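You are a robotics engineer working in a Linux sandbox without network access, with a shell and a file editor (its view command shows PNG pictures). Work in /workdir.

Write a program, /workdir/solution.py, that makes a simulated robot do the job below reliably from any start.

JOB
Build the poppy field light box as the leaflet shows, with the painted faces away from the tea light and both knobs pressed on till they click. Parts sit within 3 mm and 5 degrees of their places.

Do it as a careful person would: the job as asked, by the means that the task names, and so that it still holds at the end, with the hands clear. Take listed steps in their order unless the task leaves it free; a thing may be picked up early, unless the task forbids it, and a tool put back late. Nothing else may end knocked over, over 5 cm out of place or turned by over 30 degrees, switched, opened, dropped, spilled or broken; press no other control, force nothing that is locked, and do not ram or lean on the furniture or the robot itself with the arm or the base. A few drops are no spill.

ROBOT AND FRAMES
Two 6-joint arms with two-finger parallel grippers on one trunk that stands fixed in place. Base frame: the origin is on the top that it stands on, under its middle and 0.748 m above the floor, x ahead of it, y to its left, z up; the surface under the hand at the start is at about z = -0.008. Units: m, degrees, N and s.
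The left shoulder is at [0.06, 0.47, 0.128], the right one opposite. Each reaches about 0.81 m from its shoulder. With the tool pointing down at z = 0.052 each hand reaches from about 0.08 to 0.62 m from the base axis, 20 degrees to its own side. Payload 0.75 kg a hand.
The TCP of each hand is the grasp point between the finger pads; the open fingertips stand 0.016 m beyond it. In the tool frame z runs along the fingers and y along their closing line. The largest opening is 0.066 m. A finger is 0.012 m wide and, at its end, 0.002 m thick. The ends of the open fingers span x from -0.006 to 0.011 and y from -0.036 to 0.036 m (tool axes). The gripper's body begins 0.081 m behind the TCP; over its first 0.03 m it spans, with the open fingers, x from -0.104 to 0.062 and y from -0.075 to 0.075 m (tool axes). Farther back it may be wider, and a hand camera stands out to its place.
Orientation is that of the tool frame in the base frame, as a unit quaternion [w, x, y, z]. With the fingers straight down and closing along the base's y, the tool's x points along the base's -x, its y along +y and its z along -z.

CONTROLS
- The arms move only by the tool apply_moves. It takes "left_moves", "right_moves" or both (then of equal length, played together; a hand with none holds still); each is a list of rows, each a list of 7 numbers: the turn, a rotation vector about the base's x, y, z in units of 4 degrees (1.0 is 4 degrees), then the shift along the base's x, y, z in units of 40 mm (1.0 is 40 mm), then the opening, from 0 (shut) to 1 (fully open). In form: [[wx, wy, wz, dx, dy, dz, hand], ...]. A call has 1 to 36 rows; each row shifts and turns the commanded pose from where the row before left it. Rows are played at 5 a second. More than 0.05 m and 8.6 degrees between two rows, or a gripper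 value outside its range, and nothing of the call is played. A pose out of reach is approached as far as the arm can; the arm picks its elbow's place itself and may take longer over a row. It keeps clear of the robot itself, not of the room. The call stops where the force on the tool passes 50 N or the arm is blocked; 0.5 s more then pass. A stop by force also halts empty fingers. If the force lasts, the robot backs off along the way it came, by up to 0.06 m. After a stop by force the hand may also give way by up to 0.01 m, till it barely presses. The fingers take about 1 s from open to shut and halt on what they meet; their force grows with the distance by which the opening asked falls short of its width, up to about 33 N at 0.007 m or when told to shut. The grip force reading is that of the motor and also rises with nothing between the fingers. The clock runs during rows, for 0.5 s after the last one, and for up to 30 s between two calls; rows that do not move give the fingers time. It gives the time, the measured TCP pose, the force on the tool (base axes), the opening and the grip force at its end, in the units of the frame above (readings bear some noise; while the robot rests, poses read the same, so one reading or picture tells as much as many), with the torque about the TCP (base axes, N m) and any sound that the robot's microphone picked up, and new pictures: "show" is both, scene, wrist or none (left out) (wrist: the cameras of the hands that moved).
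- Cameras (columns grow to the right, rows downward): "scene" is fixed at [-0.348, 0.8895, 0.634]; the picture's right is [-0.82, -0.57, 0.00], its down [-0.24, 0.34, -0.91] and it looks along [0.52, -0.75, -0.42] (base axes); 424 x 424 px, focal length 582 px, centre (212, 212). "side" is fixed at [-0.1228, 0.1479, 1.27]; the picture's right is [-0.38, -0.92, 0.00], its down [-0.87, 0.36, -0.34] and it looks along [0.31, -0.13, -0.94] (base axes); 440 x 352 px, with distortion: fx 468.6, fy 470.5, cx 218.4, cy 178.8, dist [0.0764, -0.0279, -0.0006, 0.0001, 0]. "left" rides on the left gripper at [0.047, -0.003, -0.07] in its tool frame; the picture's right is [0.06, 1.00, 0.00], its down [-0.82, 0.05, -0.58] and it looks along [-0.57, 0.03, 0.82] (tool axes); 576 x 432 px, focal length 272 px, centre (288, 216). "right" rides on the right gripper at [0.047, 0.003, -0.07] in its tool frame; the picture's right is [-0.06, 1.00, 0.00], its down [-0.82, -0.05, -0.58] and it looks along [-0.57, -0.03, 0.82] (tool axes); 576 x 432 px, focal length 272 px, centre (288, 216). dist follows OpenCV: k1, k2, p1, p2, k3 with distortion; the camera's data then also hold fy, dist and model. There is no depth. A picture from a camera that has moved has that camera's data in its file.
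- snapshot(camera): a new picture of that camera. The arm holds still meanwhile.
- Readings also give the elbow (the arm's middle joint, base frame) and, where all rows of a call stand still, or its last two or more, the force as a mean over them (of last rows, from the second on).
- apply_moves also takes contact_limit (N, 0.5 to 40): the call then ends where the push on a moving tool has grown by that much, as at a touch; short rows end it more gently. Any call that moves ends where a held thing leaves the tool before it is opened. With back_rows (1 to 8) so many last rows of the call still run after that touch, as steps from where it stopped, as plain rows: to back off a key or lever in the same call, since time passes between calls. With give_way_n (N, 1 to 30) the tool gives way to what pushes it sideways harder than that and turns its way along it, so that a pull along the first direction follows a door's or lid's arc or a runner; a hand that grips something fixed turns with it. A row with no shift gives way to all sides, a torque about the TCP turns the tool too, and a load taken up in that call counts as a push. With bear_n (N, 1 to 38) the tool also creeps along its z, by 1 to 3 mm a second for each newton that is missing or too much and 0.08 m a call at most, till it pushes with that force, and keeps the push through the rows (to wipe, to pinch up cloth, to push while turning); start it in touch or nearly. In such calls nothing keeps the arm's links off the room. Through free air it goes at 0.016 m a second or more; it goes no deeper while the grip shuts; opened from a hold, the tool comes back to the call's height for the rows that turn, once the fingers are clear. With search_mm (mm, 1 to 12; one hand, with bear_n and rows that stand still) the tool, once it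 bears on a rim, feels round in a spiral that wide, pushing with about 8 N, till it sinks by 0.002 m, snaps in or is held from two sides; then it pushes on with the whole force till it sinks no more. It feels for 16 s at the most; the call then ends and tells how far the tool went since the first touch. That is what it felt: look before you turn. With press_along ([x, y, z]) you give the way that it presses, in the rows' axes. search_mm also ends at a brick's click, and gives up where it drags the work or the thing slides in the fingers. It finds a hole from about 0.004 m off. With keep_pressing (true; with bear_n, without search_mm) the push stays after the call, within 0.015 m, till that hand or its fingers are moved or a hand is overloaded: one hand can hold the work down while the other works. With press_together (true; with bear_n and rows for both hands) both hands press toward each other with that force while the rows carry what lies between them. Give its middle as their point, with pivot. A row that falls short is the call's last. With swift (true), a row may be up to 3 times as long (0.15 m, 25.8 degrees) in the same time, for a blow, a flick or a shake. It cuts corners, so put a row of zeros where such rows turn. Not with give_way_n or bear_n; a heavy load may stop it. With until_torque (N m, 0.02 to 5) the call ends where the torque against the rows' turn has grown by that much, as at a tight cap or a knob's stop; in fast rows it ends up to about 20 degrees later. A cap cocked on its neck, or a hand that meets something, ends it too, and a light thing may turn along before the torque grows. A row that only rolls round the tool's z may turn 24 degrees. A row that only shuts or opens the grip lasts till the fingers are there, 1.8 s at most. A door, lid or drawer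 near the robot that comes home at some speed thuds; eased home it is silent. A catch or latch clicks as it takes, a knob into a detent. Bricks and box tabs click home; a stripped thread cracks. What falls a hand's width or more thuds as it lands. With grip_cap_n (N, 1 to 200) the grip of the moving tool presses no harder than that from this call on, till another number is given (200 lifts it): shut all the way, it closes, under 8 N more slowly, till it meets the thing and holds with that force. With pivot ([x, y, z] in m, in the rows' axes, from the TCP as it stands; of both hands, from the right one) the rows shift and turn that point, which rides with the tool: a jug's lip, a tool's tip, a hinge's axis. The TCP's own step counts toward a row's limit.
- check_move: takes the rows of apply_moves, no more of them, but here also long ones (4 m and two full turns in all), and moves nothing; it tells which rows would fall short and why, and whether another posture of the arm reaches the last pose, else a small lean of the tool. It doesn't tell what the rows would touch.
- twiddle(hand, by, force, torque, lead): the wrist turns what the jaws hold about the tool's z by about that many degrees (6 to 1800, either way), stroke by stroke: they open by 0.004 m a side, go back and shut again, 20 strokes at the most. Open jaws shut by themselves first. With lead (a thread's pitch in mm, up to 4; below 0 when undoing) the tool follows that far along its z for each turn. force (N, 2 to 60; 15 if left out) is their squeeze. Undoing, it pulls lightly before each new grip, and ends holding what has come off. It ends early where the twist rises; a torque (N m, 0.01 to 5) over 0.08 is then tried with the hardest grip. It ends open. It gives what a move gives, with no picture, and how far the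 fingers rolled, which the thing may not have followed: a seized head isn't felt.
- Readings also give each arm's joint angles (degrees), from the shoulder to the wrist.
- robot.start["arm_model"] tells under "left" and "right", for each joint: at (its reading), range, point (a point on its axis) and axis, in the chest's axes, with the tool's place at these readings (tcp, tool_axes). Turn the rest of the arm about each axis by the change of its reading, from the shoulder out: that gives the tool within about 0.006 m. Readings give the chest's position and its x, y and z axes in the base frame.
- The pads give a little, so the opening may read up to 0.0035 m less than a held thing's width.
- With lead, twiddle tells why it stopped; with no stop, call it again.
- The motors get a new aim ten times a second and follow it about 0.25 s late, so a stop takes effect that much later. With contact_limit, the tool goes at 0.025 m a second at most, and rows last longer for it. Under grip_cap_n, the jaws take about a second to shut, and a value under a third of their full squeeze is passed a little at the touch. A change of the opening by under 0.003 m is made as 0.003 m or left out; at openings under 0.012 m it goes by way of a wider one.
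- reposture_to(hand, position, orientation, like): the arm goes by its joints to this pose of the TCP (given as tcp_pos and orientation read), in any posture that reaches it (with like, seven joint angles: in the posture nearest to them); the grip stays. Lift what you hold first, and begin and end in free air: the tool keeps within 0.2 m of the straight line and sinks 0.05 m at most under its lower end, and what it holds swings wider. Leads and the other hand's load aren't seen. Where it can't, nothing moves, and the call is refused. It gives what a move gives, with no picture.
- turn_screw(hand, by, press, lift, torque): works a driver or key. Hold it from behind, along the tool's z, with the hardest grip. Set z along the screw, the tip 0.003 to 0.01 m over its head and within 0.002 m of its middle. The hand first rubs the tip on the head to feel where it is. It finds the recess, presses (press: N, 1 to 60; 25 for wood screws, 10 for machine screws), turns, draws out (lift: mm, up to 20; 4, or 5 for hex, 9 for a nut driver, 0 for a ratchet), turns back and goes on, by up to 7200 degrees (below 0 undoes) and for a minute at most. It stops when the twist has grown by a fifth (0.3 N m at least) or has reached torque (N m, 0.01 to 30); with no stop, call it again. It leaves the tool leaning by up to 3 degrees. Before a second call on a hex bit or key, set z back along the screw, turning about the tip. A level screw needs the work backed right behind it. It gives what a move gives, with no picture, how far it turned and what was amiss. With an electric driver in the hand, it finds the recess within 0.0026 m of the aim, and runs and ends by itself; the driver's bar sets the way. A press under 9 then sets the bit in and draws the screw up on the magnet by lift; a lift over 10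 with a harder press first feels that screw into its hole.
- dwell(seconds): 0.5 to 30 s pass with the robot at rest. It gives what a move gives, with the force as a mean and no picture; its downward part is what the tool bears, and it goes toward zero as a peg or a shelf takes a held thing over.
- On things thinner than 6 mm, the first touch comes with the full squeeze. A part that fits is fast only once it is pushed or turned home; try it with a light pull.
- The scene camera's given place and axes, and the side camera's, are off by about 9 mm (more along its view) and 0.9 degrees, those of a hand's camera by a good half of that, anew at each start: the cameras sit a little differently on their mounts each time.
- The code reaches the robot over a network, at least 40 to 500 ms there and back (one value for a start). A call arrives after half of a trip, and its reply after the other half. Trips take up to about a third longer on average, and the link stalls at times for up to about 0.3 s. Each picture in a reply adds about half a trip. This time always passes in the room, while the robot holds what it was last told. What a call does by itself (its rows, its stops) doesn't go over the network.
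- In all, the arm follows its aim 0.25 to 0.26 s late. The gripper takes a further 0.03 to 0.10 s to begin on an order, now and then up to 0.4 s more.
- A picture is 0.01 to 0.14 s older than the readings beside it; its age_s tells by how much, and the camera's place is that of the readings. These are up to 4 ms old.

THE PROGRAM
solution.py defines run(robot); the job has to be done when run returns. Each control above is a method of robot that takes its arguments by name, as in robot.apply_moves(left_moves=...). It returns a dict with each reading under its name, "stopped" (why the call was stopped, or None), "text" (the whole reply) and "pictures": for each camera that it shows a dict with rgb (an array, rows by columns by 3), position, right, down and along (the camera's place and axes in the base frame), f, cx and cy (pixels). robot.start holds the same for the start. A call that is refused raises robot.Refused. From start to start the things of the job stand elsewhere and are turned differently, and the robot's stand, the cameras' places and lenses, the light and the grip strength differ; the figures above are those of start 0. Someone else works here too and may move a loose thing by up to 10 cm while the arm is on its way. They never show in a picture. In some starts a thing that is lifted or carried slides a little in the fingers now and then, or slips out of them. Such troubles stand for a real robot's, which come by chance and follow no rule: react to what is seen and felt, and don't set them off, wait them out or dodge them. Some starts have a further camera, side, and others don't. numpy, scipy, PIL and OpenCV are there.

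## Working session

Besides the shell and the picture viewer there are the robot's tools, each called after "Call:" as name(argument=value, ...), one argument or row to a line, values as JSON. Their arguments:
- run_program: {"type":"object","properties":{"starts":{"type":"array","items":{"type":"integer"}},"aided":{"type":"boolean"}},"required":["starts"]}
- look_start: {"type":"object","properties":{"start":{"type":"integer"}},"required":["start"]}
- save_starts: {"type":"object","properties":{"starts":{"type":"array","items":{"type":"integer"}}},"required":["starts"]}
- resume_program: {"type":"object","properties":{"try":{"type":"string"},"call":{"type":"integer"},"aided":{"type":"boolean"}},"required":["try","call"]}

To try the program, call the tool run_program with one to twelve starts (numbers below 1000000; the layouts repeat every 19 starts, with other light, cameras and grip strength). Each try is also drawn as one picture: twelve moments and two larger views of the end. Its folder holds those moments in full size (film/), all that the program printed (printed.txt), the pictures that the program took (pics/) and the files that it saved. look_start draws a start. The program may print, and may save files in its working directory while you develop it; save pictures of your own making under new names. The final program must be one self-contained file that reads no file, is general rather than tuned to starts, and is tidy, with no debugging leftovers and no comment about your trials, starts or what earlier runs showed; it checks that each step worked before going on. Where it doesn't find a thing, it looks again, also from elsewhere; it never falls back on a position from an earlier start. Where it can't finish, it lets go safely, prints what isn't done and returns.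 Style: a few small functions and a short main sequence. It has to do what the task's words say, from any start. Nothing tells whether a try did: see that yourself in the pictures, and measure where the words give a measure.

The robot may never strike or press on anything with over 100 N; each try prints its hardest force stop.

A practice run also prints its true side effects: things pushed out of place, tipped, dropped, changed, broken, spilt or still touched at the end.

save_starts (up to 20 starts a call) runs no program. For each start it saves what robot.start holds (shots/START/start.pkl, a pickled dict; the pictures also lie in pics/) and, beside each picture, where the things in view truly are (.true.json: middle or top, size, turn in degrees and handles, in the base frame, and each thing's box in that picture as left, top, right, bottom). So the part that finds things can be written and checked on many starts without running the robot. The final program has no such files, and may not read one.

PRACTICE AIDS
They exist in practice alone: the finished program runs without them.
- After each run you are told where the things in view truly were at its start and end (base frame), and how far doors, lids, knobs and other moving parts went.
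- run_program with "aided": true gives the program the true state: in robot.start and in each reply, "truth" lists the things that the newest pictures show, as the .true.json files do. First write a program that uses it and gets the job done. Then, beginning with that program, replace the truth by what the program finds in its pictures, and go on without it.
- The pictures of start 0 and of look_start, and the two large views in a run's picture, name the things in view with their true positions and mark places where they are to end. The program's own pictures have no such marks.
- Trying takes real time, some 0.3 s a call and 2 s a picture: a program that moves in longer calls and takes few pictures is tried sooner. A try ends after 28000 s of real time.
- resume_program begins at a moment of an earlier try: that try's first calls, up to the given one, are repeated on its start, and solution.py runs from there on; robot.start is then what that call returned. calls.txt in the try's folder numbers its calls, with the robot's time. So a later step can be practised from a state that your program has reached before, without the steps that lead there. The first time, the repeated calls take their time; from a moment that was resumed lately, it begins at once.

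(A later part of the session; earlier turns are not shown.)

```bash
cd /workdir && sed -n 1270,1641p dev/prog.py
```

```text
        raise Trouble(f'no way to take the {part.name} to its place')
    return arm, parent, pose


# ---------------------------------------------------------------- handling

def search(kit, body):
    """Finds a thing that is not where it was last seen: near that place, or else anywhere on the table."""
    last = (body if body.parent else kit.tray).middle()[:2]
    for centre, size in (last, 110), (last, 220), ((280, -220), 220), ((260, 0), 220), ((280, 220), 220):
        arm = kit.left if centre[1] > 60 else kit.right
        arm = arm.other() if arm.load else arm
        park(arm.other())
        if find(kit, arm, [body], centre, size, 3):
            return
    raise Trouble(f'the {body.name} was not found')


def refit(kit, body, views, spreads):
    """Fits a body that may have moved a little or more; a wider spread is taken only if it matches better."""
    saved, fits = kit.save(), {}
    for doubt, covariance in zip((0, 0.05, 0.2), spreads):
        if max(fits, default=0) + doubt < 0.95:
            body.loosen(covariance)
            if locate(body, views):
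                fits[body.match - doubt] = kit.save()
            kit.restore(saved)
    kit.restore(fits[max(fits)] if fits else saved)
    return bool(fits)


def check(kit, body, views):
    """Updates the pose of the base or of a board. If it has been moved, the step is given up."""
    shown = sum(len(view.edges_of(body)) for view in views) >= 40
    if shown and not refit(kit, body, views, [resting(body, 0.25, 0.4), resting(body, 2.5, 4)]):
        body.known = False
        spot(kit, body, views[0], body.middle()[:2], 110)
        raise Trouble(f'the {body.name} has moved')


def pick(kit, arm, part):
    """Takes a close look at the part, grips it and lifts it."""
    how, kit.worker = HANDLING[part.shape], arm
    park(arm.other())
    travel(arm, arm.solve(part.pose() @ kit.grasp @ BACK), min(66, how.width + SLACK + 10))
    view = snap(arm)
    if part.parent.shape:
        check(kit, part.parent, [view])
    part.loosen(resting(part, 4, 1.5) if part in kit.loose() else spread(1, 1))
    if not locate(part, [view]):
        part.known = False
        spot(kit, part, view, part.middle()[:2], 0)
        raise Trouble(f'the {part.name} has moved')
    tool = part.pose() @ kit.grasp
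    glide(arm, tool @ shift(z=-22), grip=how.width + SLACK)
    settle(arm, tool @ shift(z=-22), how.pinch[None, :3, 3], 1.8, 2)
    glide(arm, tool, 7)
    settle(arm, tool, how.pinch[None, :3, 3], 1.2, 3, (0.9, 0.9, 1.1 if part.shape is KNOB else 0.5))
    arm.squeeze(0, grip_cap_n=how.force)
    if not max(0.8, how.width - 4.5) < arm.opening < how.width + 2.5:
        part.known, part.fumbled = False, True
        let_go(arm, part)
        raise Trouble(f'the {part.name} was missed')
    part.remember(part.parent, part.local)
    hold(kit, arm, part)
    glide(arm, shift(z=16) @ arm.tool.pose(), 4, free=False)
    rise(arm, CRUISE - part.pose()[2, 3])


def let_go(arm, part):
    arm.load = None
    arm.squeeze(min(66, max(HANDLING[part.shape].width, arm.opening) + 7))
    glide(arm, arm.tool.pose() @ shift(z=-25), 6)
    rise(arm, 30)


def hold(kit, arm, part):
    """Hangs the part on the tool. The pads set it square to them, but not where it sits between them."""
    how, arm.load, part.fumbled = HANDLING[part.shape], part, False
    slid = twist_of(inv(how.pinch) @ part.pose_in(arm.tool) @ kit.grasp @ how.pinch) * np.r_[how.turns == 1, 1, 0, 1]
    held = how.pinch @ pose_of(slid) @ inv(kit.grasp @ how.pinch)
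    part.hang(arm.tool, held, spread(np.maximum(2 * how.turns, (1, 2, 0.6)), (1.5, 0.6, 1.5), inv(held) @ how.pinch))


def sliding(part, degrees, mm):
    """The uncertainty of a held part: the pads leave it free to shift and turn between them."""
    how = HANDLING[part.shape]
    turns = 0.08 + degrees * np.maximum(how.turns, (degrees / 12, 0, 0))
    return spread(turns, (mm, 0.05, mm), inv(part.local) @ how.pinch)


def watch(kit, arm, part, place, heights):
    """Brings the other hand's camera to where it best sees the held part on its way down to the place."""
    postures = arm.solve(np.array(down(*heights)) @ place @ inv(part.local))
    here, saved = arm.q, kit.save()
    part.loosen(sliding(part, 3, 3))
    kit.target.loosen(resting(kit.target, 1, 2))

    def merit(view):
        total = 0
        for arm.q in postures[[0, -1]]:
            total += information(view, [part, kit.target]) / 2
        arm.q = here
        return total

    arm.claims = list(postures)
    try:
        look(arm.other(), place[:3, 3] + (0, 0, heights[-1] / 2 + 15), merit, (170, 300), (8, 50), shoot=False)
    finally:
        arm.claims = []
        kit.restore(saved)


def measure(kit, arm, part, own=False):
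    """Updates the poses of the held part and of its target, from the other hand's picture and maybe its own."""
    views = [snap(arm.other())]
    if own or len(views[0].edges_of(part)) < 15:
        views.append(snap(arm))
    check(kit, kit.target, views)
    if not refit(kit, part, views, [sliding(part, 0.7, 0.4), sliding(part, 2.5, 2), sliding(part, 10, 6)]):
        raise Trouble(f'the {part.name} is not seen in the hand')


def offset(part, place):
    """How far the part's foot is from the place, at the most: sideways and upwards."""
    how, pose = HANDLING[part.shape], part.pose()
    spin = heading(inv(place) @ pose)
    pose = pose @ turn(Z, -spin if how.round else -180 * round(spin / 180) * how.symmetric)
    foot = part.shape.skin[part.shape.skin[:, 2] == 0]
    misses = carry(pose, foot) - carry(place, foot)
    return norm(misses[:, :2], axis=1).max(), misses[:, 2].max()


def align(arm, part, place, tolerance):
    """Brings the held part to a place in free air."""
    tool, reach = place @ inv(part.local), part.shape.skin[:, 0].max() * (not HANDLING[part.shape].round)
    if norm((tool - arm.tool.pose())[:3, 3]) > 8:
        glide(arm, tool, 8)
    settle(arm, tool, carry(part.local, np.array([(-reach, 0, 0), (reach, 0, 0)])), tolerance)


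def lower(arm, part, place):
    """Eases the held part to a place where it may touch, making up for what it falls short. False if it catches."""
    extra = np.zeros(3)
    for _ in range(3):
        glide(arm, shift(*extra) @ place @ inv(part.local), 3.5, free=False)
        miss = (place - part.pose())[:3, 3]
        if miss[2] > -1.8 and norm(miss[:2]) < 2.2:
            break
        extra = extra + miss.clip(-1.2, 1.2) * (1, 1, 0.7)
    return miss[2] > -2.6 and norm(miss[:2]) < 2.8


def enter(kit, arm, part, parent, way):
    """Leads the held part along its way, given in the parent's frame. False as soon as it catches."""
    align(arm, part, shift(z=2) @ parent.pose() @ way[0][0], 3)
    measure(kit, arm, part, own=True)
    align(arm, part, parent.pose() @ way[0][0], 0.75 if parent.shape else 2)
    for stage in way[1:]:
        places = parent.pose() @ stage
        if len(stage) > 2 and part.shape is WALL:
            for place in places:
                align(arm, part, place, 1.2)
        elif not all(lower(arm, part, place) for place in places) or part in kit.clicked:
            return part in kit.clicked
        measure(kit, arm, part)
        aside, above = offset(part, parent.pose() @ stage[-1])
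        if aside > 2.5 or above > 4:
            return part in kit.clicked
    return True


def fit(kit, arm, part, parent, seat):
    """Lowers the held part into its seat, or onto a free spot, and lets go. A knob is pressed on first."""
    kit.target = parent if parent.shape else kit.base
    if parent in (kit.base, kit.rack):
        way = [[seat @ pose for pose in stage] for stage in HANDLING[part.shape].way]
    else:
        way = [[shift(z=z) @ seat] for z in (14, 0.3)]
    place, hover, drop = parent.pose() @ seat, way[0][0][2, 3] - seat[2, 3], way[-1][-1][2, 3] - seat[2, 3]
    heights = np.linspace(hover + 4, max(hover + 16, CRUISE - place[2, 3]), 12)
    postures = arm.solve(np.array(down(*heights)) @ place @ inv(part.local))
    free = clearance(arm, np.nan_to_num(postures), arm.opening, alone=True) > 0
    top = (free & np.isfinite(strain(postures))).cumsum().argmax()
    travel(arm, postures[top])
    watch(kit, arm, part, place, np.linspace(drop, heights[top], 6))
    measure(kit, arm, part)
    align(arm, part, shift(z=heights[top]) @ parent.pose() @ seat, 4)
    part.remember(parent, seat)
    for _ in range(3):
        if enter(kit, arm, part, parent, way):
            break
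        glide(arm, shift(z=hover + 3 - (part.pose()[2, 3] - place[2, 3])) @ arm.tool.pose(), 6, free=False)
        hold(kit, arm, part)
    else:
        raise Trouble(f'the {part.name} does not go in')
    if part.shape is KNOB and parent is kit.base:
        press(kit, arm, part)
    part.hang(parent, seat, spread((2, 1, 1), (0.7, 0.7, 3)))
    if part in kit.loose():
        lay(kit, part)
    let_go(arm, part)


def press(kit, arm, knob):
    """Pushes down on the knob, harder and harder till it clicks or the fingers slide, and eases off."""
    start, height = arm.q, arm.tool.pose()[2, 3]
    for force in 12, 20, 28, 35, 42:
        if knob not in kit.clicked and arm.tool.pose()[2, 3] > height - (5 if arm.load else 9):
            arm.push(start, knob.middle(), force)
    arm.push(arm.q, knob.middle(), 0)


def touch(kit, part, pose):
    """Sets shut fingers where they would hold the part if it had this pose on the base. Returns their arm."""
    how = HANDLING[part.shape]
    costs = np.array([holds(arm, part, shift(z=8) @ kit.base.pose() @ pose, 30, -how.width) for arm in kit.arms])
    if not np.isfinite(costs.min()):
        raise Trouble(f'no way to reach the {part.name}')
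    hand, side, way = np.unravel_index(costs.argmin(), costs.shape)
    arm = kit.worker = kit.arms[hand]
    park(arm.other())
    travel(arm, arm.solve(shift(z=38) @ kit.base.pose() @ pose @ how.grasps[side, way]), 50)
    view = snap(arm)
    check(kit, kit.base, [view])
    locate(part, [view])
    tool = kit.base.pose() @ pose @ how.grasps[side, way]
    arm.squeeze(0)
    glide(arm, shift(z=8) @ tool, 8)
    settle(arm, shift(z=8) @ tool, how.pinch[None, :3, 3], 0.8)
    glide(arm, tool, 3, free=False)
    return arm


def straighten(kit):
    """Strokes upright the panels that have come to lean in their grooves."""
    seats = {panel: panel.places['seat'][1] for panel in kit.panels}
    for arm in kit.arms * 5:
        try:
            get_clear(kit, kit.worker)
            park(arm.other())
            for panel, seat in seats.items():
                panel.hang(kit.base, seat, spread((2.2, 0.1, 0.2), (0.5, 0.3, 0.3)))
            top = (kit.base.pose() @ (0, ROD_Y, WALL_TOP, 1))[:3]
            view = look(arm, top, lambda view: information(view, [kit.base, *seats]), (130, 220), (45, 88))
            check(kit, kit.base, [view])
            found = [panel for panel in seats if locate(panel, [view])]
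            leans = {(inv(seats[panel]) @ panel.local @ (0, 0, 100, 1))[1]: panel for panel in found}
            lean = max(leans, key=abs, default=0)
            if 3.5 < abs(lean) < 10:
                seat, side = seats[leans[lean]], np.sign(lean)
                arm = touch(kit, leans[lean], seat @ shift(0, lean + 6 * side, 12.5))
                stroke = kit.base.pose()[:3, 1] * (-lean - 0.5 * side)
                glide(arm, shift(*stroke) @ arm.tool.pose(), 1.5, free=False)
            elif len(found) == len(seats) and abs(lean) < 10:
                return
        except Trouble:
            continue
    print('Not sure that all panels stand upright.')


def seated(kit, part, seat):
    """Whether a part that has been let go is in its seat. In doubt, it is viewed from other sides."""
    views, seen = [snap(arm) for arm in kit.arms], 0
    for arm in [None] + kit.arms * 2:
        if arm:
            park(arm.other())
            views = [look(arm, part.middle(), lambda view: information(view, [part, kit.base]), (160, 280), (8, 70))]
        check(kit, kit.base, views)
        part.loosen(spread(1, 0.7))
        if sum(len(view.edges_of(part)) for view in views) > 25 and locate(part, views):
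            seen += 1
            if max(offset(part, kit.base.pose() @ seat)) < (4 if part.shape is KNOB else 2.3):
                return True
            if seen > 1:
                return False
    part.known = False
    raise Trouble(f'the {part.name} is not seen in its place')


def get_clear(kit, arm):
    """Notices a part that has slipped out of the hand, and raises the hand."""
    part = arm.load
    if part:
        arm.squeeze(0)
        if arm.opening < HANDLING[part.shape].width * 0.3:
            part.hang(kit.table, part.pose_in(kit.table), spread(1, 1))
            arm.load, part.known, part.fumbled = None, False, True
        else:
            hold(kit, arm, part)
    rise(arm, CRUISE - (arm.load or arm.tool).pose()[2, 3])


def move(kit, part, seat):
    """Takes the part to its seat, or to a free spot."""
    arm, parent, place = plan(kit, part, seat)
    if not arm.load:
        pick(kit, arm, part)
    fit(kit, arm, part, parent, place)


def install(kit, part, seat):
    """Works on a part till it is seen in its seat and, if it is a knob, has clicked."""
    kit.part, why = part, 'it does not sit right'
    for _ in range(15):
        try:
            get_clear(kit, kit.worker)
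            for body in kit.base, kit.tray, kit.rack, part:
                if not body.known:
                    search(kit, body)
            if part.parent is not kit.base or not (seated(kit, part, seat) or part in kit.clicked):
                move(kit, part, seat)
            elif part.shape is KNOB and part not in kit.clicked:
                press(kit, touch(kit, part, shift(z=14) @ part.local), part)
            else:
                return
        except SETBACKS as trouble:
            why = trouble
    raise Trouble(f'the {part.name} is not fitted ({why}), nor are the parts after it')


def steps(kit):
    """The parts and their seats on the base, in the leaflet's order."""
    yield kit.light, shift(0, 54, 9)
    for k, panel in enumerate(kit.panels):
        yield panel, shift(0, ROD_Y + 40 - 20 * k, DECK - 12)
    sides = sorted((-ROD_X, ROD_X), key=lambda x: -(kit.base.pose() @ (x, ROD_Y, 0, 1))[1])
    for wall, x in zip(sorted(kit.walls, key=lambda wall: -wall.pose()[1, 3]), sides):
        yield wall, shift(x, ROD_Y, DECK) @ turn(Z, 90)
    yield kit.roof, shift(0, ROD_Y, WALL_TOP)
    for knob, x in zip(kit.knobs, sides):
        yield knob, shift(x, ROD_Y, ROOF_TOP)


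def put_back(arm, part):
    """Sets the held part down, by feel alone, where it came from."""
    parent, local = part.places['home']
    travel(arm, arm.solve(shift(z=30) @ parent.pose() @ local @ inv(part.local)))
    align(arm, part, shift(z=15) @ parent.pose() @ local, 1)
    lower(arm, part, parent.pose() @ local)
    part.hang(parent, local, spread(1, 1))
    let_go(arm, part)


def withdraw(kit):
    """Puts down what is still held and takes both hands clear."""
    for attempt in range(4):
        try:
            get_clear(kit, kit.worker)
            if kit.worker.load and attempt < 2:
                move(kit, kit.worker.load, None)
            elif kit.worker.load:
                put_back(kit.worker, kit.worker.load)
            for arm in kit.arms:
                park(arm)
            return
        except SETBACKS as trouble:
            print('While clearing the hands:', trouble)


def run(robot):
    kit = Kit(robot)
    try:
        survey(kit)
        for part, seat in steps(kit):
            if part is kit.roof:
                straighten(kit)
            install(kit, part, seat)
        print('The light box is built.')
    except SETBACKS as trouble:
        print('Not done:', trouble)
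    withdraw(kit)
```

```bash
cd /workdir && cat dev/ev.py; ls runs | tail -15; grep -n "base" runs/025_start51/dev.txt | grep -i "0\.6[0-9]" | head; grep -n "base" runs/025_start61/dev.txt | grep -i "0\.6[0-9]" | head
```

```text
"""ev.py run:ev ... : refit and show"""
from wrap import *
from dbg import *
import glob
ims=[]; half=90; refit=True; sc=2; gamma=.7; allb=False
for a in sys.argv[1:]:
    if a[0]=='-':
        if a=='-n': refit=False
        elif a=='-a': allb=True
        elif a[1]=='s': sc=float(a[2:])
        else: half=int(a[1:])
        continue
    r,es=a.split(':')
    for e in es.split(','):
        body,views,guesses,aa,k=load(glob.glob(f'/workdir/runs/*{r}/ev{int(e):03d}.pkl')[0])
        if refit:
            locate(body,views,guesses,0.05)
        print(r,e,say(body,body.parent))
        for v in views: ims.append(overlay(v,None if allb else [body],sc,(body,half) if half else None,gamma))
montage(ims,'m.png',min(len(ims),max(1,int(1500//ims[0].shape[1]))))
023_start40
023_start41
023_start42
023_start43
023_start44
025_start34
025_start45
025_start47
025_start48
025_start50
025_start51
025_start52
025_start53
025_start55
025_start61
404:  ev166 c260 l+r  ok  base [276.1  15.1   0. ] yaw -173.0 tilt 0.0 match 0.69 on table n [234, 0] S0 0.1s
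428:  ev172 c276 l  ok  base [276.   14.7   0. ] yaw -173.3 tilt 0.0 match 0.65 on table n [168] S0 0.1s
429:  ev173 c276 l  ok  base [275.7  14.4   0. ] yaw -173.4 tilt 0.0 match 0.63 on table n [167] S0 0.1s
437:  ev177 c278 l  BAD base [275.9  14.7   0. ] yaw -173.3 tilt 0.0 match 0.62 on table n [153] S0 0.1s
438:  ev178 c278 l  BAD base [275.9  14.7   0. ] yaw -173.3 tilt 0.0 match 0.61 on table n [153] S0 0.1s
448:  ev184 c284 l G20 BAD base [275.9  14.6   0. ] yaw -173.3 tilt 0.0 match 0.66 on table n [376] S0 1.5s
493:  ev199 c313 l  ok  base [277.3  13.9   0. ] yaw -173.4 tilt 0.0 match 0.68 on table n [170] S0 0.1s
494:  ev200 c313 l  ok  base [277.4  13.7   0. ] yaw -173.5 tilt 0.0 match 0.68 on table n [169] S0 0.1s
500:  ev202 c315 l  ok  base [277.  14.   0.] yaw -173.3 tilt 0.0 match 0.66 on table n [155] S0 0.1s
501:  ev203 c315 l  ok  base [276.9  14.    0. ] yaw -173.3 tilt 0.0 match 0.65 on table n [153] S0 0.1s
353:  ev132 c225 l  ok  base [180.3   4.6   0. ] yaw -165.9 tilt 0.0 match 0.67 on table n [224] S0 0.1s
354:  ev133 c225 l  ok  base [180.    3.8   0. ] yaw -166.0 tilt 0.0 match 0.63 on table n [225] S0 0.1s
363:  ev136 c228 l+r  ok  base [180.2   4.4   0. ] yaw -166.1 tilt 0.0 match 0.67 on table n [225, 19] S0 0.2s
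364:  ev137 c228 l+r  ok  base [180.1   4.4   0. ] yaw -166.2 tilt 0.0 match 0.67 on table n [225, 19] S0 0.1s
372:  ev139 c236 l  ok  base [180.3   4.3   0. ] yaw -166.1 tilt 0.0 match 0.68 on table n [221] S0 0.2s
373:  ev140 c236 l  ok  base [180.3   4.3   0. ] yaw -166.1 tilt 0.0 match 0.68 on table n [221] S0 0.1s
398:  ev150 c246 l G20 BAD base [180.2   4.3   0. ] yaw -166.1 tilt 0.0 match 0.69 on table n [408] S0 1.2s
445:  ev169 c272 l  ok  base [180.7   5.2   0. ] yaw -165.9 tilt 0.0 match 0.69 on table n [157] S0 0.1s
446:  ev170 c272 l  ok  base [180.9   5.3   0. ] yaw -165.9 tilt 0.0 match 0.68 on table n [161] S0 0.1s
454:  ev174 c274 l  ok  base [181.    5.5   0. ] yaw -165.8 tilt 0.0 match 0.69 on table n [128] S0 0.1s
```

```bash
cd /workdir/dev && (time OMP_NUM_THREADS=1 timeout 550 python sim.py 0 > o1.txt 2>&1 &) ; cd /workdir/dev; time OMP_NUM_THREADS=1 timeout 550 python sim.py 5 > o2.txt 2>&1; tail -5 o1.txt o2.txt
```

```text
real	0m18.262s
user	0m16.153s
sys	0m1.571s
tail: option used in invalid context -- 5
```

```bash
cd /workdir/dev && sleep 5; tail -n 6 o1.txt; tail -n 6 o2.txt; OMP_NUM_THREADS=1 python ev.py -0 -s1.3 025_start51:184 025_start61:150 025_start51:177 025_start61:133
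```

```text
0: te:r10/10 bl:l10/10 pu:l0/0 ye:l0/0 re:l10/10 gr:l0/0 si:r0/0>[120 -10] si:l0/0 si:r0/0 lrro:r0/0 kn:r33/50d11.5g3.0 kn:r0/0d11.5g11.8 21s
5: te:r0/0 bl:l10/10 pu:l10/10 ye:l10/10 re:l10/10 gr:l20/20 si:r0/0>[160 -30] si:l0/0 si:r0/0 llro:r10/10 kn:r30/30d11.5g9.7 kn:r0/0d11.5g11.8 18s
025_start51 184 base [276.9  14.5   0. ] yaw -173.3 tilt 0.0 match 0.65
025_start61 150 base [180.3   4.7   0. ] yaw -165.8 tilt 0.0 match 0.74
025_start51 177 base [276.4  14.6   0. ] yaw -173.3 tilt 0.0 match 0.87
025_start61 133 base [180.    3.8   0. ] yaw -166.0 tilt 0.0 match 0.83
```

```bash
cd /workdir && cp dev/prog.py solution.py && rm -rf src_v8 && cp -r src src_v8 && python -c "import solution"
```

```text
(no output)
```

Call:
run_program(
  starts=[62,63,64,65,66,67,68,69,70,71],
)

```text
start 62: the program ran to its end; ended at 1030 s after 408 calls; force stops 0; side effects: none; picture: runs/026_start62/film.png
truly, at the start (base frame, m): grooved base middle [0.315, 0.007, 0.057], turned 88.0 degrees; green grass panel middle [0.317, 0.227, 0.05], turned -90.0 degrees; red poppy panel middle [0.209, 0.228, 0.05], turned -90.0 degrees; yellow wheat panel middle [0.353, 0.227, 0.05], turned -90.0 degrees; purple hill panel middle [0.281, 0.227, 0.05], turned -90.0 degrees; blue sky panel middle [0.245, 0.228, 0.05], turned -90.0 degrees; side wall middle [0.367, -0.143, 0.045], turned -90.0 degrees; side wall middle [0.367, -0.195, 0.045], turned -90.0 degrees; case roof middle [0.231, -0.224, 0.013], turned -90.0 degrees; electric tea light middle [0.393, -0.28, 0.019], turned -90.0 degrees; dark wooden knob middle [0.333, -0.253, 0.013], turned -90.0 degrees; dark wooden knob middle [0.333, -0.307, 0.013], turned -90.0 degrees; light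 box leaflet middle [0.547, -0.005, 0.127], turned -90.0 degrees; cut-out board middle [0.281, 0.227, 0.003], turned -90.0 degrees; case parts board middle [0.299, -0.225, 0.002], turned -90.0 degrees; napkin middle [0.395, -0.436, 0.022], its own corners [[0.411, -0.357, -0.003], [0.492, -0.486, 0.002], [0.359, -0.538, -0.005], [0.264, -0.39, -0.005]], 31% lying open
truly, at the end (base frame, m): grooved base middle [0.315, 0.008, 0.057], turned 88.0 degrees; green grass panel middle [0.38, 0.005, 0.052], turned 88.0 degrees; red poppy panel middle [0.36, 0.006, 0.052], turned 88.0 degrees; yellow wheat panel middle [0.34, 0.008, 0.052], turned 88.0 degrees; purple hill panel middle [0.32, 0.007, 0.052], turned 88.0 degrees; blue sky panel middle [0.3, 0.008, 0.052], turned 88.0 degrees; side wall middle [0.342, 0.087, 0.059], turned 89.0 degrees; side wall middle [0.338, -0.073, 0.059], turned 88.0 degrees; case roof middle [0.34, 0.008, 0.116], turned 88.0 degrees; electric tea light middle [0.261, 0.009, 0.021], turned -78.0 degrees; dark wooden knob middle [0.338, -0.073, 0.123], turned -80.0 degrees; dark wooden knob middle [0.342, 0.087, 0.123], turned 76.0 degrees; napkin middle [0.395, -0.436, 0.022], its own corners [[0.411, -0.357, -0.003], [0.492, -0.486, 0.002], [0.359, -0.538, -0.005], [0.264, -0.39, -0.005]], 31% lying open; yellow t-shirt middle [0.376, 0.45, 0.017], its own corners (two of the hem, then the upper outer ends) [[0.348, 0.403, -0.004], [0.318, 0.463, -0.004], [0.347, 0.498, -0.005], [0.443, 0.371, -0.005]], the middle of its top edge [0.368, 0.479, 0.024], 29% lying open; cut-out board middle [0.281, 0.227, 0.003], turned -90.0 degrees; case parts board middle [0.299, -0.225, 0.002], turned -90.0 degrees
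The light box is built.

start 63: the program ran to its end; ended at 996 s after 394 calls; force stops 0; side effects: none; picture: runs/026_start63/film.png
truly, at the start (base frame, m): grooved base middle [0.164, -0.016, 0.057], turned 11.0 degrees; green grass panel middle [0.28, 0.205, 0.05], turned -91.0 degrees; red poppy panel middle [0.172, 0.207, 0.05], turned -91.0 degrees; yellow wheat panel middle [0.316, 0.204, 0.05], turned -91.0 degrees; purple hill panel middle [0.244, 0.205, 0.05], turned -91.0 degrees; blue sky panel middle [0.208, 0.206, 0.05], turned -91.0 degrees; side wall middle [0.326, -0.172, 0.044], turned -91.0 degrees; side wall middle [0.325, -0.224, 0.044], turned -91.0 degrees; case roof middle [0.189, -0.252, 0.013], turned -91.0 degrees; electric tea light middle [0.361, -0.268, 0.019], turned -98.0 degrees; dark wooden knob middle [0.29, -0.281, 0.013], turned -91.0 degrees; dark wooden knob middle [0.29, -0.335, 0.013], turned -91.0 degrees; light box leaflet middle [0.504, -0.018, 0.127], turned -91.0 degrees; cut-out board middle [0.244, 0.205, 0.003], turned -91.0 degrees; case parts board middle [0.257, -0.253, 0.002], turned -91.0 degrees; napkin middle [0.351, -0.465, 0.022], its own corners [[0.368, -0.386, -0.004], [0.448, -0.516, 0.001], [0.315, -0.567, -0.006], [0.22, -0.418, -0.005]], 31% lying open
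truly, at the end (base frame, m): grooved base middle [0.164, -0.015, 0.057], turned 11.0 degrees; green grass panel middle [0.177, -0.079, 0.052], turned 11.0 degrees; red poppy panel middle [0.174, -0.059, 0.052], turned 11.0 degrees; yellow wheat panel middle [0.17, -0.04, 0.052], turned 11.0 degrees; purple hill panel middle [0.165, -0.02, 0.052], turned 11.0 degrees; blue sky panel middle [0.162, 0.0, 0.052], turned 11.0 degrees; side wall middle [0.248, -0.024, 0.058], turned 11.0 degrees; side wall middle [0.091, -0.055, 0.058], turned -170.0 degrees; case roof middle [0.168, -0.04, 0.115], turned -169.0 degrees; electric tea light middle [0.154, 0.038, 0.021], turned -91.0 degrees; dark wooden knob middle [0.248, -0.024, 0.122], turned 141.0 degrees; dark wooden knob middle [0.091, -0.055, 0.122], turned -178.0 degrees; yellow t-shirt middle [0.338, 0.421, 0.016], its own corners (two of the hem, then the upper outer ends) [[0.31, 0.374, -0.004], [0.28, 0.435, -0.004], [0.309, 0.47, -0.005], [0.405, 0.342, -0.005]], the middle of its top edge [0.331, 0.451, 0.024], 29% lying open; napkin middle [0.351, -0.465, 0.022], its own corners [[0.368, -0.386, -0.004], [0.448, -0.516, 0.001], [0.315, -0.567, -0.006], [0.22, -0.418, -0.005]], 31% lying open; case parts board middle [0.257, -0.253, 0.002], turned -91.0 degrees; cut-out board middle [0.244, 0.205, 0.003], turned -91.0 degrees
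The light box is built.

start 64: the program ran to its end; ended at 1090 s after 436 calls; force stops 0; side effects: none; picture: runs/026_start64/film.png
truly, at the start (base frame, m): grooved base middle [0.224, 0.042, 0.053], turned -13.0 degrees; green grass panel middle [0.251, 0.258, 0.046], turned -89.0 degrees; red poppy panel middle [0.143, 0.255, 0.046], turned -89.0 degrees; yellow wheat panel middle [0.287, 0.259, 0.046], turned -89.0 degrees; purple hill panel middle [0.215, 0.257, 0.046], turned -89.0 degrees; blue sky panel middle [0.179, 0.256, 0.046], turned -89.0 degrees; side wall middle [0.321, -0.132, 0.04], turned -88.0 degrees; side wall middle [0.323, -0.184, 0.04], turned -88.0 degrees; case roof middle [0.188, -0.219, 0.009], turned -88.0 degrees; electric tea light middle [0.343, -0.285, 0.015], turned -173.0 degrees; dark wooden knob middle [0.273, -0.229, 0.006], turned -176.0 degrees; dark wooden knob middle [0.294, -0.297, 0.009], turned -88.0 degrees; light box leaflet middle [0.49, 0.031, 0.123], turned -88.0 degrees; case parts board middle [0.256, -0.217, -0.002], turned -88.0 degrees; cut-out board middle [0.215, 0.257, -0.001], turned -89.0 degrees; napkin middle [0.361, -0.424, 0.018], its own corners [[0.374, -0.344, -0.008], [0.462, -0.469, -0.003], [0.331, -0.527, -0.01], [0.229, -0.384, -0.009]], 31% lying open
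truly, at the end (base frame, m): grooved base middle [0.223, 0.043, 0.053], turned -12.0 degrees; green grass panel middle [0.21, -0.021, 0.048], turned -12.0 degrees; red poppy panel middle [0.213, -0.002, 0.048], turned -12.0 degrees; yellow wheat panel middle [0.218, 0.018, 0.048], turned -12.0 degrees; purple hill panel middle [0.222, 0.038, 0.048], turned -12.0 degrees; blue sky panel middle [0.226, 0.057, 0.048], turned -12.0 degrees; side wall middle [0.14, 0.035, 0.054], turned -12.0 degrees; side wall middle [0.297, 0.002, 0.054], turned 168.0 degrees; case roof middle [0.218, 0.018, 0.111], turned -12.0 degrees; electric tea light middle [0.234, 0.095, 0.017], turned 139.0 degrees; dark wooden knob middle [0.296, 0.002, 0.119], turned -33.0 degrees; dark wooden knob middle [0.14, 0.035, 0.119], turned 105.0 degrees; napkin middle [0.361, -0.424, 0.018], its own corners [[0.374, -0.344, -0.008], [0.462, -0.469, -0.003], [0.331, -0.527, -0.01], [0.229, -0.384, -0.009]], 31% lying open; yellow t-shirt middle [0.301, 0.461, 0.012], its own corners (two of the hem, then the upper outer ends) [[0.276, 0.412, -0.008], [0.243, 0.472, -0.008], [0.27, 0.508, -0.009], [0.372, 0.386, -0.009]], the middle of its top edge [0.292, 0.49, 0.02], 29% lying open; cut-out board middle [0.217, 0.257, -0.001], turned -88.0 degrees; case parts board middle [0.256, -0.217, -0.002], turned -88.0 degrees
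The light box is built.

start 65: the program ran to its end; ended at 1021 s after 416 calls; force stops 0; side effects: none; picture: runs/026_start65/film.png
truly, at the start (base frame, m): grooved base middle [0.294, -0.021, 0.057], turned -85.0 degrees; green grass panel middle [0.314, 0.219, 0.051], turned -79.0 degrees; red poppy panel middle [0.208, 0.199, 0.051], turned -79.0 degrees; yellow wheat panel middle [0.349, 0.226, 0.051], turned -79.0 degrees; purple hill panel middle [0.278, 0.213, 0.051], turned -79.0 degrees; blue sky panel middle [0.243, 0.206, 0.051], turned -79.0 degrees; side wall middle [0.395, -0.168, 0.045], turned -84.0 degrees; side wall middle [0.4, -0.22, 0.045], turned -84.0 degrees; case roof middle [0.268, -0.263, 0.013], turned -84.0 degrees; electric tea light middle [0.434, -0.302, 0.019], turned -84.0 degrees; dark wooden knob middle [0.372, -0.281, 0.013], turned -84.0 degrees; dark wooden knob middle [0.377, -0.335, 0.013], turned -84.0 degrees; light box leaflet middle [0.555, 0.004, 0.127], turned -84.0 degrees; cut-out board middle [0.278, 0.213, 0.004], turned -79.0 degrees; case parts board middle [0.335, -0.256, 0.003], turned -84.0 degrees; napkin middle [0.452, -0.457, 0.022], its own corners [[0.46, -0.377, -0.003], [0.554, -0.497, 0.002], [0.427, -0.562, -0.005], [0.317, -0.425, -0.005]], 31% lying open
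truly, at the end (base frame, m): grooved base middle [0.294, -0.023, 0.057], turned -84.0 degrees; green grass panel middle [0.23, -0.03, 0.053], turned -84.0 degrees; red poppy panel middle [0.25, -0.028, 0.053], turned -84.0 degrees; yellow wheat panel middle [0.27, -0.025, 0.053], turned -84.0 degrees; purple hill panel middle [0.289, -0.023, 0.053], turned -84.0 degrees; blue sky panel middle [0.31, -0.022, 0.053], turned -84.0 degrees; side wall middle [0.261, 0.053, 0.059], turned -84.0 degrees; side wall middle [0.278, -0.106, 0.059], turned 96.0 degrees; case roof middle [0.27, -0.026, 0.116], turned 96.0 degrees; electric tea light middle [0.349, -0.018, 0.021], turned 170.0 degrees; dark wooden knob middle [0.261, 0.053, 0.123], turned -165.0 degrees; dark wooden knob middle [0.278, -0.106, 0.123], turned 12.0 degrees; yellow t-shirt middle [0.343, 0.423, 0.017], its own corners (two of the hem, then the upper outer ends) [[0.32, 0.373, -0.004], [0.284, 0.43, -0.004], [0.309, 0.468, -0.005], [0.418, 0.351, -0.004]], the middle of its top edge [0.333, 0.451, 0.024], 29% lying open; case parts board middle [0.335, -0.256, 0.003], turned -84.0 degrees; napkin middle [0.452, -0.457, 0.022], its own corners [[0.46, -0.377, -0.003], [0.554, -0.497, 0.002], [0.427, -0.562, -0.005], [0.317, -0.425, -0.005]], 31% lying open; cut-out board middle [0.278, 0.212, 0.004], turned -79.0 degrees
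The light box is built.

start 66: the program ran to its end; ended at 1201 s after 467 calls; force stops 0; side effects: none; picture: runs/026_start66/film.png
truly, at the start (base frame, m): grooved base middle [0.226, 0.017, 0.06], turned -83.0 degrees; green grass panel middle [0.249, 0.233, 0.053], turned -92.0 degrees; red poppy panel middle [0.141, 0.237, 0.053], turned -92.0 degrees; yellow wheat panel middle [0.285, 0.232, 0.053], turned -92.0 degrees; purple hill panel middle [0.213, 0.235, 0.053], turned -92.0 degrees; blue sky panel middle [0.177, 0.236, 0.053], turned -92.0 degrees; side wall middle [0.328, -0.14, 0.047], turned -86.0 degrees; side wall middle [0.332, -0.192, 0.047], turned -86.0 degrees; case roof middle [0.199, -0.232, 0.015], turned -86.0 degrees; electric tea light middle [0.364, -0.275, 0.021], turned -86.0 degrees; dark wooden knob middle [0.309, -0.283, 0.012], turned -109.0 degrees; dark wooden knob middle [0.29, -0.32, 0.012], turned 27.0 degrees; light box leaflet middle [0.492, 0.028, 0.129], turned -86.0 degrees; case parts board middle [0.266, -0.227, 0.005], turned -86.0 degrees; cut-out board middle [0.213, 0.235, 0.006], turned -92.0 degrees; napkin middle [0.379, -0.43, 0.024], its own corners [[0.388, -0.35, -0.001], [0.48, -0.472, 0.004], [0.352, -0.535, -0.003], [0.244, -0.395, -0.003]], 31% lying open
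truly, at the end (base frame, m): grooved base middle [0.228, 0.016, 0.06], turned -83.0 degrees; green grass panel middle [0.163, 0.008, 0.055], turned -83.0 degrees; red poppy panel middle [0.183, 0.011, 0.055], turned -83.0 degrees; yellow wheat panel middle [0.203, 0.013, 0.055], turned -83.0 degrees; purple hill panel middle [0.223, 0.016, 0.055], turned -83.0 degrees; blue sky panel middle [0.242, 0.018, 0.055], turned -83.0 degrees; side wall middle [0.193, 0.092, 0.061], turned 97.0 degrees; side wall middle [0.213, -0.066, 0.061], turned -83.0 degrees; case roof middle [0.203, 0.014, 0.118], turned 97.0 degrees; electric tea light middle [0.281, 0.023, 0.023], turned -69.0 degrees; dark wooden knob middle [0.193, 0.092, 0.125], turned -21.0 degrees; dark wooden knob middle [0.213, -0.067, 0.125], turned -103.0 degrees; napkin middle [0.379, -0.43, 0.024], its own corners [[0.388, -0.35, -0.001], [0.48, -0.472, 0.004], [0.352, -0.535, -0.003], [0.244, -0.395, -0.003]], 30% lying open; yellow t-shirt middle [0.288, 0.452, 0.019], its own corners (two of the hem, then the upper outer ends) [[0.264, 0.402, -0.002], [0.229, 0.46, -0.002], [0.256, 0.497, -0.002], [0.362, 0.379, -0.002]], the middle of its top edge [0.278, 0.48, 0.027], 29% lying open; case parts board middle [0.266, -0.227, 0.005], turned -86.0 degrees; cut-out board middle [0.213, 0.235, 0.006], turned -92.0 degrees
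The light box is built.

start 67: the program ran to its end; ended at 1238 s after 459 calls; force stops 0; side effects: none; picture: runs/026_start67/film.png
truly, at the start (base frame, m): grooved base middle [0.217, 0.009, 0.06], turned -90.0 degrees; green grass panel middle [0.256, 0.24, 0.053], turned -90.0 degrees; red poppy panel middle [0.148, 0.24, 0.053], turned -90.0 degrees; yellow wheat panel middle [0.292, 0.241, 0.053], turned -90.0 degrees; purple hill panel middle [0.22, 0.24, 0.053], turned -90.0 degrees; blue sky panel middle [0.184, 0.24, 0.053], turned -90.0 degrees; side wall middle [0.321, -0.144, 0.047], turned -87.0 degrees; side wall middle [0.324, -0.196, 0.047], turned -87.0 degrees; case roof middle [0.19, -0.233, 0.016], turned -87.0 degrees; electric tea light middle [0.365, -0.246, 0.022], turned -72.0 degrees; dark wooden knob middle [0.293, -0.256, 0.016], turned -87.0 degrees; dark wooden knob middle [0.308, -0.325, 0.013], turned 32.0 degrees; light box leaflet middle [0.49, 0.059, 0.13], turned -87.0 degrees; case parts board middle [0.258, -0.23, 0.005], turned -87.0 degrees; napkin middle [0.364, -0.436, 0.025], its own corners [[0.376, -0.356, -0.001], [0.464, -0.481, 0.004], [0.334, -0.54, -0.003], [0.231, -0.397, -0.002]], 31% lying open; cut-out board middle [0.22, 0.24, 0.006], turned -90.0 degrees
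truly, at the end (base frame, m): grooved base middle [0.217, 0.008, 0.06], turned -90.0 degrees; green grass panel middle [0.152, 0.008, 0.055], turned -90.0 degrees; red poppy panel middle [0.172, 0.009, 0.055], turned -90.0 degrees; yellow wheat panel middle [0.192, 0.009, 0.055], turned -90.0 degrees; purple hill panel middle [0.212, 0.008, 0.055], turned -90.0 degrees; blue sky panel middle [0.232, 0.009, 0.055], turned -90.0 degrees; side wall middle [0.192, 0.089, 0.061], turned 91.0 degrees; side wall middle [0.191, -0.072, 0.061], turned -90.0 degrees; case roof middle [0.192, 0.008, 0.118], turned -90.0 degrees; electric tea light middle [0.271, 0.009, 0.024], turned -144.0 degrees; dark wooden knob middle [0.192, 0.088, 0.126], turned 84.0 degrees; dark wooden knob middle [0.192, -0.072, 0.126], turned -76.0 degrees; napkin middle [0.364, -0.436, 0.025], its own corners [[0.376, -0.356, -0.001], [0.464, -0.481, 0.005], [0.334, -0.54, -0.003], [0.231, -0.397, -0.002]], 30% lying open; yellow t-shirt middle [0.298, 0.448, 0.019], its own corners (two of the hem, then the upper outer ends) [[0.273, 0.399, -0.001], [0.24, 0.458, -0.001], [0.267, 0.495, -0.002], [0.37, 0.373, -0.002]], the middle of its top edge [0.289, 0.477, 0.027], 29% lying open; case parts board middle [0.258, -0.23, 0.005], turned -87.0 degrees; cut-out board middle [0.22, 0.24, 0.006], turned -90.0 degrees
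The light box is built.

start 68: the program ran to its end; ended at 1009 s after 394 calls; force stops 0; side effects: none; picture: runs/026_start68/film.png
truly, at the start (base frame, m): grooved base middle [0.295, 0.038, 0.057], turned -98.0 degrees; green grass panel middle [0.349, 0.243, 0.051], turned -98.0 degrees; red poppy panel middle [0.242, 0.258, 0.051], turned -98.0 degrees; yellow wheat panel middle [0.385, 0.238, 0.051], turned -98.0 degrees; purple hill panel middle [0.314, 0.248, 0.051], turned -98.0 degrees; blue sky panel middle [0.278, 0.253, 0.051], turned -98.0 degrees; side wall middle [0.363, -0.152, 0.045], turned -95.0 degrees; side wall middle [0.358, -0.204, 0.045], turned -95.0 degrees; case roof middle [0.22, -0.221, 0.013], turned -95.0 degrees; electric tea light middle [0.376, -0.291, 0.019], turned -95.0 degrees; dark wooden knob middle [0.346, -0.239, 0.01], turned 85.0 degrees; dark wooden knob middle [0.314, -0.312, 0.013], turned -95.0 degrees; case parts board middle [0.288, -0.227, 0.003], turned -95.0 degrees; light box leaflet middle [0.552, -0.015, 0.127], turned -94.0 degrees; cut-out board middle [0.314, 0.248, 0.004], turned -98.0 degrees; napkin middle [0.364, -0.446, 0.022], its own corners [[0.388, -0.369, -0.003], [0.458, -0.504, 0.002], [0.321, -0.545, -0.005], [0.238, -0.39, -0.005]], 31% lying open
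truly, at the end (base frame, m): grooved base middle [0.24, 0.025, 0.057], turned -101.0 degrees; green grass panel middle [0.176, 0.037, 0.053], turned -101.0 degrees; red poppy panel middle [0.196, 0.033, 0.053], turned -100.0 degrees; yellow wheat panel middle [0.215, 0.03, 0.053], turned -101.0 degrees; purple hill panel middle [0.235, 0.026, 0.053], turned -101.0 degrees; blue sky panel middle [0.254, 0.023, 0.053], turned -101.0 degrees; side wall middle [0.229, 0.108, 0.059], turned 79.0 degrees; side wall middle [0.2, -0.049, 0.059], turned -101.0 degrees; case roof middle [0.215, 0.029, 0.116], turned -101.0 degrees; electric tea light middle [0.292, 0.016, 0.021], turned -158.0 degrees; dark wooden knob middle [0.2, -0.049, 0.123], turned -89.0 degrees; dark wooden knob middle [0.23, 0.108, 0.123], turned 66.0 degrees; napkin middle [0.364, -0.446, 0.022], its own corners [[0.388, -0.369, -0.003], [0.458, -0.504, 0.002], [0.321, -0.545, -0.005], [0.238, -0.39, -0.005]], 31% lying open; yellow t-shirt middle [0.422, 0.438, 0.017], its own corners (two of the hem, then the upper outer ends) [[0.39, 0.394, -0.004], [0.365, 0.457, -0.004], [0.397, 0.489, -0.005], [0.482, 0.354, -0.004]], the middle of its top edge [0.417, 0.468, 0.024], 29% lying open; cut-out board middle [0.314, 0.248, 0.004], turned -98.0 degrees; case parts board middle [0.285, -0.227, 0.003], turned -95.0 degrees
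The light box is built.

start 69: the program ran to its end; ended at 1001 s after 421 calls; force stops 0; side effects: none; picture: runs/026_start69/film.png
truly, at the start (base frame, m): grooved base middle [0.271, 0.036, 0.053], turned -95.0 degrees; green grass panel middle [0.243, 0.244, 0.046], turned -84.0 degrees; red poppy panel middle [0.136, 0.233, 0.046], turned -84.0 degrees; yellow wheat panel middle [0.279, 0.248, 0.046], turned -84.0 degrees; purple hill panel middle [0.208, 0.241, 0.046], turned -84.0 degrees; blue sky panel middle [0.172, 0.237, 0.046], turned -84.0 degrees; side wall middle [0.334, -0.118, 0.041], turned -84.0 degrees; side wall middle [0.339, -0.17, 0.041], turned -84.0 degrees; case roof middle [0.207, -0.214, 0.009], turned -84.0 degrees; electric tea light middle [0.378, -0.223, 0.015], turned 0.0 degrees; dark wooden knob middle [0.312, -0.231, 0.009], turned -84.0 degrees; dark wooden knob middle [0.304, -0.292, 0.006], turned -129.0 degrees; case parts board middle [0.275, -0.207, -0.002], turned -84.0 degrees; light box leaflet middle [0.495, 0.046, 0.123], turned -83.0 degrees; cut-out board middle [0.208, 0.241, -0.001], turned -84.0 degrees; napkin middle [0.393, -0.407, 0.018], its own corners [[0.4, -0.326, -0.008], [0.495, -0.446, -0.002], [0.369, -0.512, -0.01], [0.258, -0.376, -0.009]], 31% lying open
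truly, at the end (base frame, m): grooved base middle [0.271, 0.035, 0.053], turned -94.0 degrees; green grass panel middle [0.206, 0.04, 0.048], turned -94.0 degrees; red poppy panel middle [0.227, 0.039, 0.048], turned -94.0 degrees; yellow wheat panel middle [0.247, 0.038, 0.048], turned -94.0 degrees; purple hill panel middle [0.266, 0.036, 0.048], turned -94.0 degrees; blue sky panel middle [0.286, 0.034, 0.048], turned -95.0 degrees; side wall middle [0.252, 0.117, 0.055], turned -94.0 degrees; side wall middle [0.24, -0.043, 0.055], turned 85.0 degrees; case roof middle [0.246, 0.037, 0.111], turned 85.0 degrees; electric tea light middle [0.325, 0.031, 0.017], turned -112.0 degrees; dark wooden knob middle [0.253, 0.117, 0.119], turned 161.0 degrees; dark wooden knob middle [0.24, -0.043, 0.119], turned -35.0 degrees; napkin middle [0.393, -0.407, 0.018], its own corners [[0.4, -0.326, -0.008], [0.495, -0.446, -0.002], [0.369, -0.512, -0.01], [0.258, -0.376, -0.009]], 31% lying open; yellow t-shirt middle [0.278, 0.472, 0.012], its own corners (two of the hem, then the upper outer ends) [[0.256, 0.422, -0.008], [0.219, 0.479, -0.008], [0.244, 0.517, -0.009], [0.354, 0.401, -0.009]], the middle of its top edge [0.267, 0.5, 0.02], 29% lying open; case parts board middle [0.275, -0.207, -0.002], turned -84.0 degrees; cut-out board middle [0.208, 0.241, -0.001], turned -84.0 degrees
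The light box is built.

start 70: the program ran to its end; ended at 1134 s after 421 calls; force stops 0; side effects: none; picture: runs/026_start70/film.png
truly, at the start (base frame, m): grooved base middle [0.272, 0.019, 0.058], turned -173.0 degrees; green grass panel middle [0.287, 0.223, 0.051], turned -92.0 degrees; red poppy panel middle [0.179, 0.226, 0.051], turned -92.0 degrees; yellow wheat panel middle [0.323, 0.222, 0.051], turned -92.0 degrees; purple hill panel middle [0.251, 0.224, 0.051], turned -92.0 degrees; blue sky panel middle [0.215, 0.225, 0.051], turned -92.0 degrees; side wall middle [0.328, -0.148, 0.045], turned -92.0 degrees; side wall middle [0.327, -0.2, 0.045], turned -92.0 degrees; case roof middle [0.19, -0.226, 0.013], turned -92.0 degrees; electric tea light middle [0.324, -0.27, 0.019], turned 46.0 degrees; dark wooden knob middle [0.329, -0.326, 0.01], turned 21.0 degrees; dark wooden knob middle [0.266, -0.317, 0.01], turned -143.0 degrees; light box leaflet middle [0.511, 0.022, 0.127], turned -91.0 degrees; cut-out board middle [0.251, 0.224, 0.004], turned -92.0 degrees; case parts board middle [0.258, -0.228, 0.003], turned -92.0 degrees; napkin middle [0.348, -0.442, 0.022], its own corners [[0.367, -0.363, -0.003], [0.445, -0.494, 0.002], [0.311, -0.543, -0.005], [0.219, -0.393, -0.005]], 31% lying open
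truly, at the end (base frame, m): grooved base middle [0.272, 0.019, 0.058], turned -173.0 degrees; green grass panel middle [0.263, 0.084, 0.053], turned -173.0 degrees; red poppy panel middle [0.266, 0.064, 0.053], turned -173.0 degrees; yellow wheat panel middle [0.269, 0.044, 0.053], turned -173.0 degrees; purple hill panel middle [0.272, 0.024, 0.053], turned -173.0 degrees; blue sky panel middle [0.273, 0.004, 0.053], turned -173.0 degrees; side wall middle [0.349, 0.054, 0.059], turned 8.0 degrees; side wall middle [0.19, 0.033, 0.059], turned -172.0 degrees; case roof middle [0.269, 0.043, 0.116], turned 7.0 degrees; electric tea light middle [0.279, -0.034, 0.021], turned -70.0 degrees; dark wooden knob middle [0.19, 0.034, 0.123], turned 34.0 degrees; dark wooden knob middle [0.348, 0.054, 0.123], turned -95.0 degrees; napkin middle [0.348, -0.442, 0.022], its own corners [[0.367, -0.363, -0.003], [0.445, -0.494, 0.002], [0.311, -0.543, -0.005], [0.219, -0.393, -0.005]], 31% lying open; yellow t-shirt middle [0.351, 0.445, 0.017], its own corners (two of the hem, then the upper outer ends) [[0.322, 0.398, -0.004], [0.294, 0.459, -0.004], [0.323, 0.493, -0.004], [0.417, 0.364, -0.004]], the middle of its top edge [0.344, 0.474, 0.025], 29% lying open; case parts board middle [0.258, -0.229, 0.003], turned -92.0 degrees; cut-out board middle [0.251, 0.224, 0.004], turned -92.0 degrees
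The light box is built.

start 71: the program ran to its end; ended at 1010 s after 413 calls; force stops 0; side effects: none; picture: runs/026_start71/film.png
truly, at the start (base frame, m): grooved base middle [0.279, 0.036, 0.061], turned -101.0 degrees; green grass panel middle [0.32, 0.262, 0.054], turned -90.0 degrees; red poppy panel middle [0.212, 0.261, 0.054], turned -90.0 degrees; yellow wheat panel middle [0.356, 0.262, 0.054], turned -90.0 degrees; purple hill panel middle [0.284, 0.261, 0.054], turned -90.0 degrees; blue sky panel middle [0.248, 0.261, 0.054], turned -90.0 degrees; side wall middle [0.371, -0.121, 0.048], turned -89.0 degrees; side wall middle [0.371, -0.173, 0.048], turned -89.0 degrees; case roof middle [0.236, -0.204, 0.016], turned -89.0 degrees; electric tea light middle [0.376, -0.293, 0.022], turned -166.0 degrees; dark wooden knob middle [0.326, -0.209, 0.013], turned 110.0 degrees; dark wooden knob middle [0.327, -0.303, 0.013], turned -4.0 degrees; case parts board middle [0.304, -0.203, 0.006], turned -89.0 degrees; light box leaflet middle [0.546, 0.036, 0.131], turned -89.0 degrees; cut-out board middle [0.284, 0.261, 0.007], turned -90.0 degrees; napkin middle [0.402, -0.414, 0.025], its own corners [[0.417, -0.334, 0.0], [0.5, -0.462, 0.005], [0.368, -0.516, -0.002], [0.27, -0.37, -0.001]], 31% lying open
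truly, at the end (base frame, m): grooved base middle [0.278, 0.032, 0.061], turned -100.0 degrees; green grass panel middle [0.214, 0.044, 0.056], turned -101.0 degrees; red poppy panel middle [0.234, 0.04, 0.056], turned -100.0 degrees; yellow wheat panel middle [0.253, 0.035, 0.056], turned -100.0 degrees; purple hill panel middle [0.273, 0.032, 0.056], turned -100.0 degrees; blue sky panel middle [0.293, 0.029, 0.056], turned -100.0 degrees; side wall middle [0.268, 0.115, 0.062], turned -100.0 degrees; side wall middle [0.239, -0.042, 0.062], turned 80.0 degrees; case roof middle [0.253, 0.036, 0.119], turned -100.0 degrees; electric tea light middle [0.331, 0.022, 0.024], turned -45.0 degrees; dark wooden knob middle [0.268, 0.115, 0.126], turned -120.0 degrees; dark wooden knob middle [0.239, -0.043, 0.126], turned -83.0 degrees; napkin middle [0.402, -0.414, 0.025], its own corners [[0.417, -0.334, 0.0], [0.5, -0.462, 0.005], [0.368, -0.516, -0.002], [0.27, -0.37, -0.001]], 31% lying open; cut-out board middle [0.284, 0.261, 0.007], turned -90.0 degrees; yellow t-shirt middle [0.371, 0.472, 0.02], its own corners (two of the hem, then the upper outer ends) [[0.344, 0.425, -0.001], [0.313, 0.485, 0.0], [0.342, 0.52, -0.001], [0.44, 0.394, -0.001]], the middle of its top edge [0.363, 0.501, 0.028], 29% lying open; case parts board middle [0.303, -0.204, 0.006], turned -89.0 degrees
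The light box is built.
```

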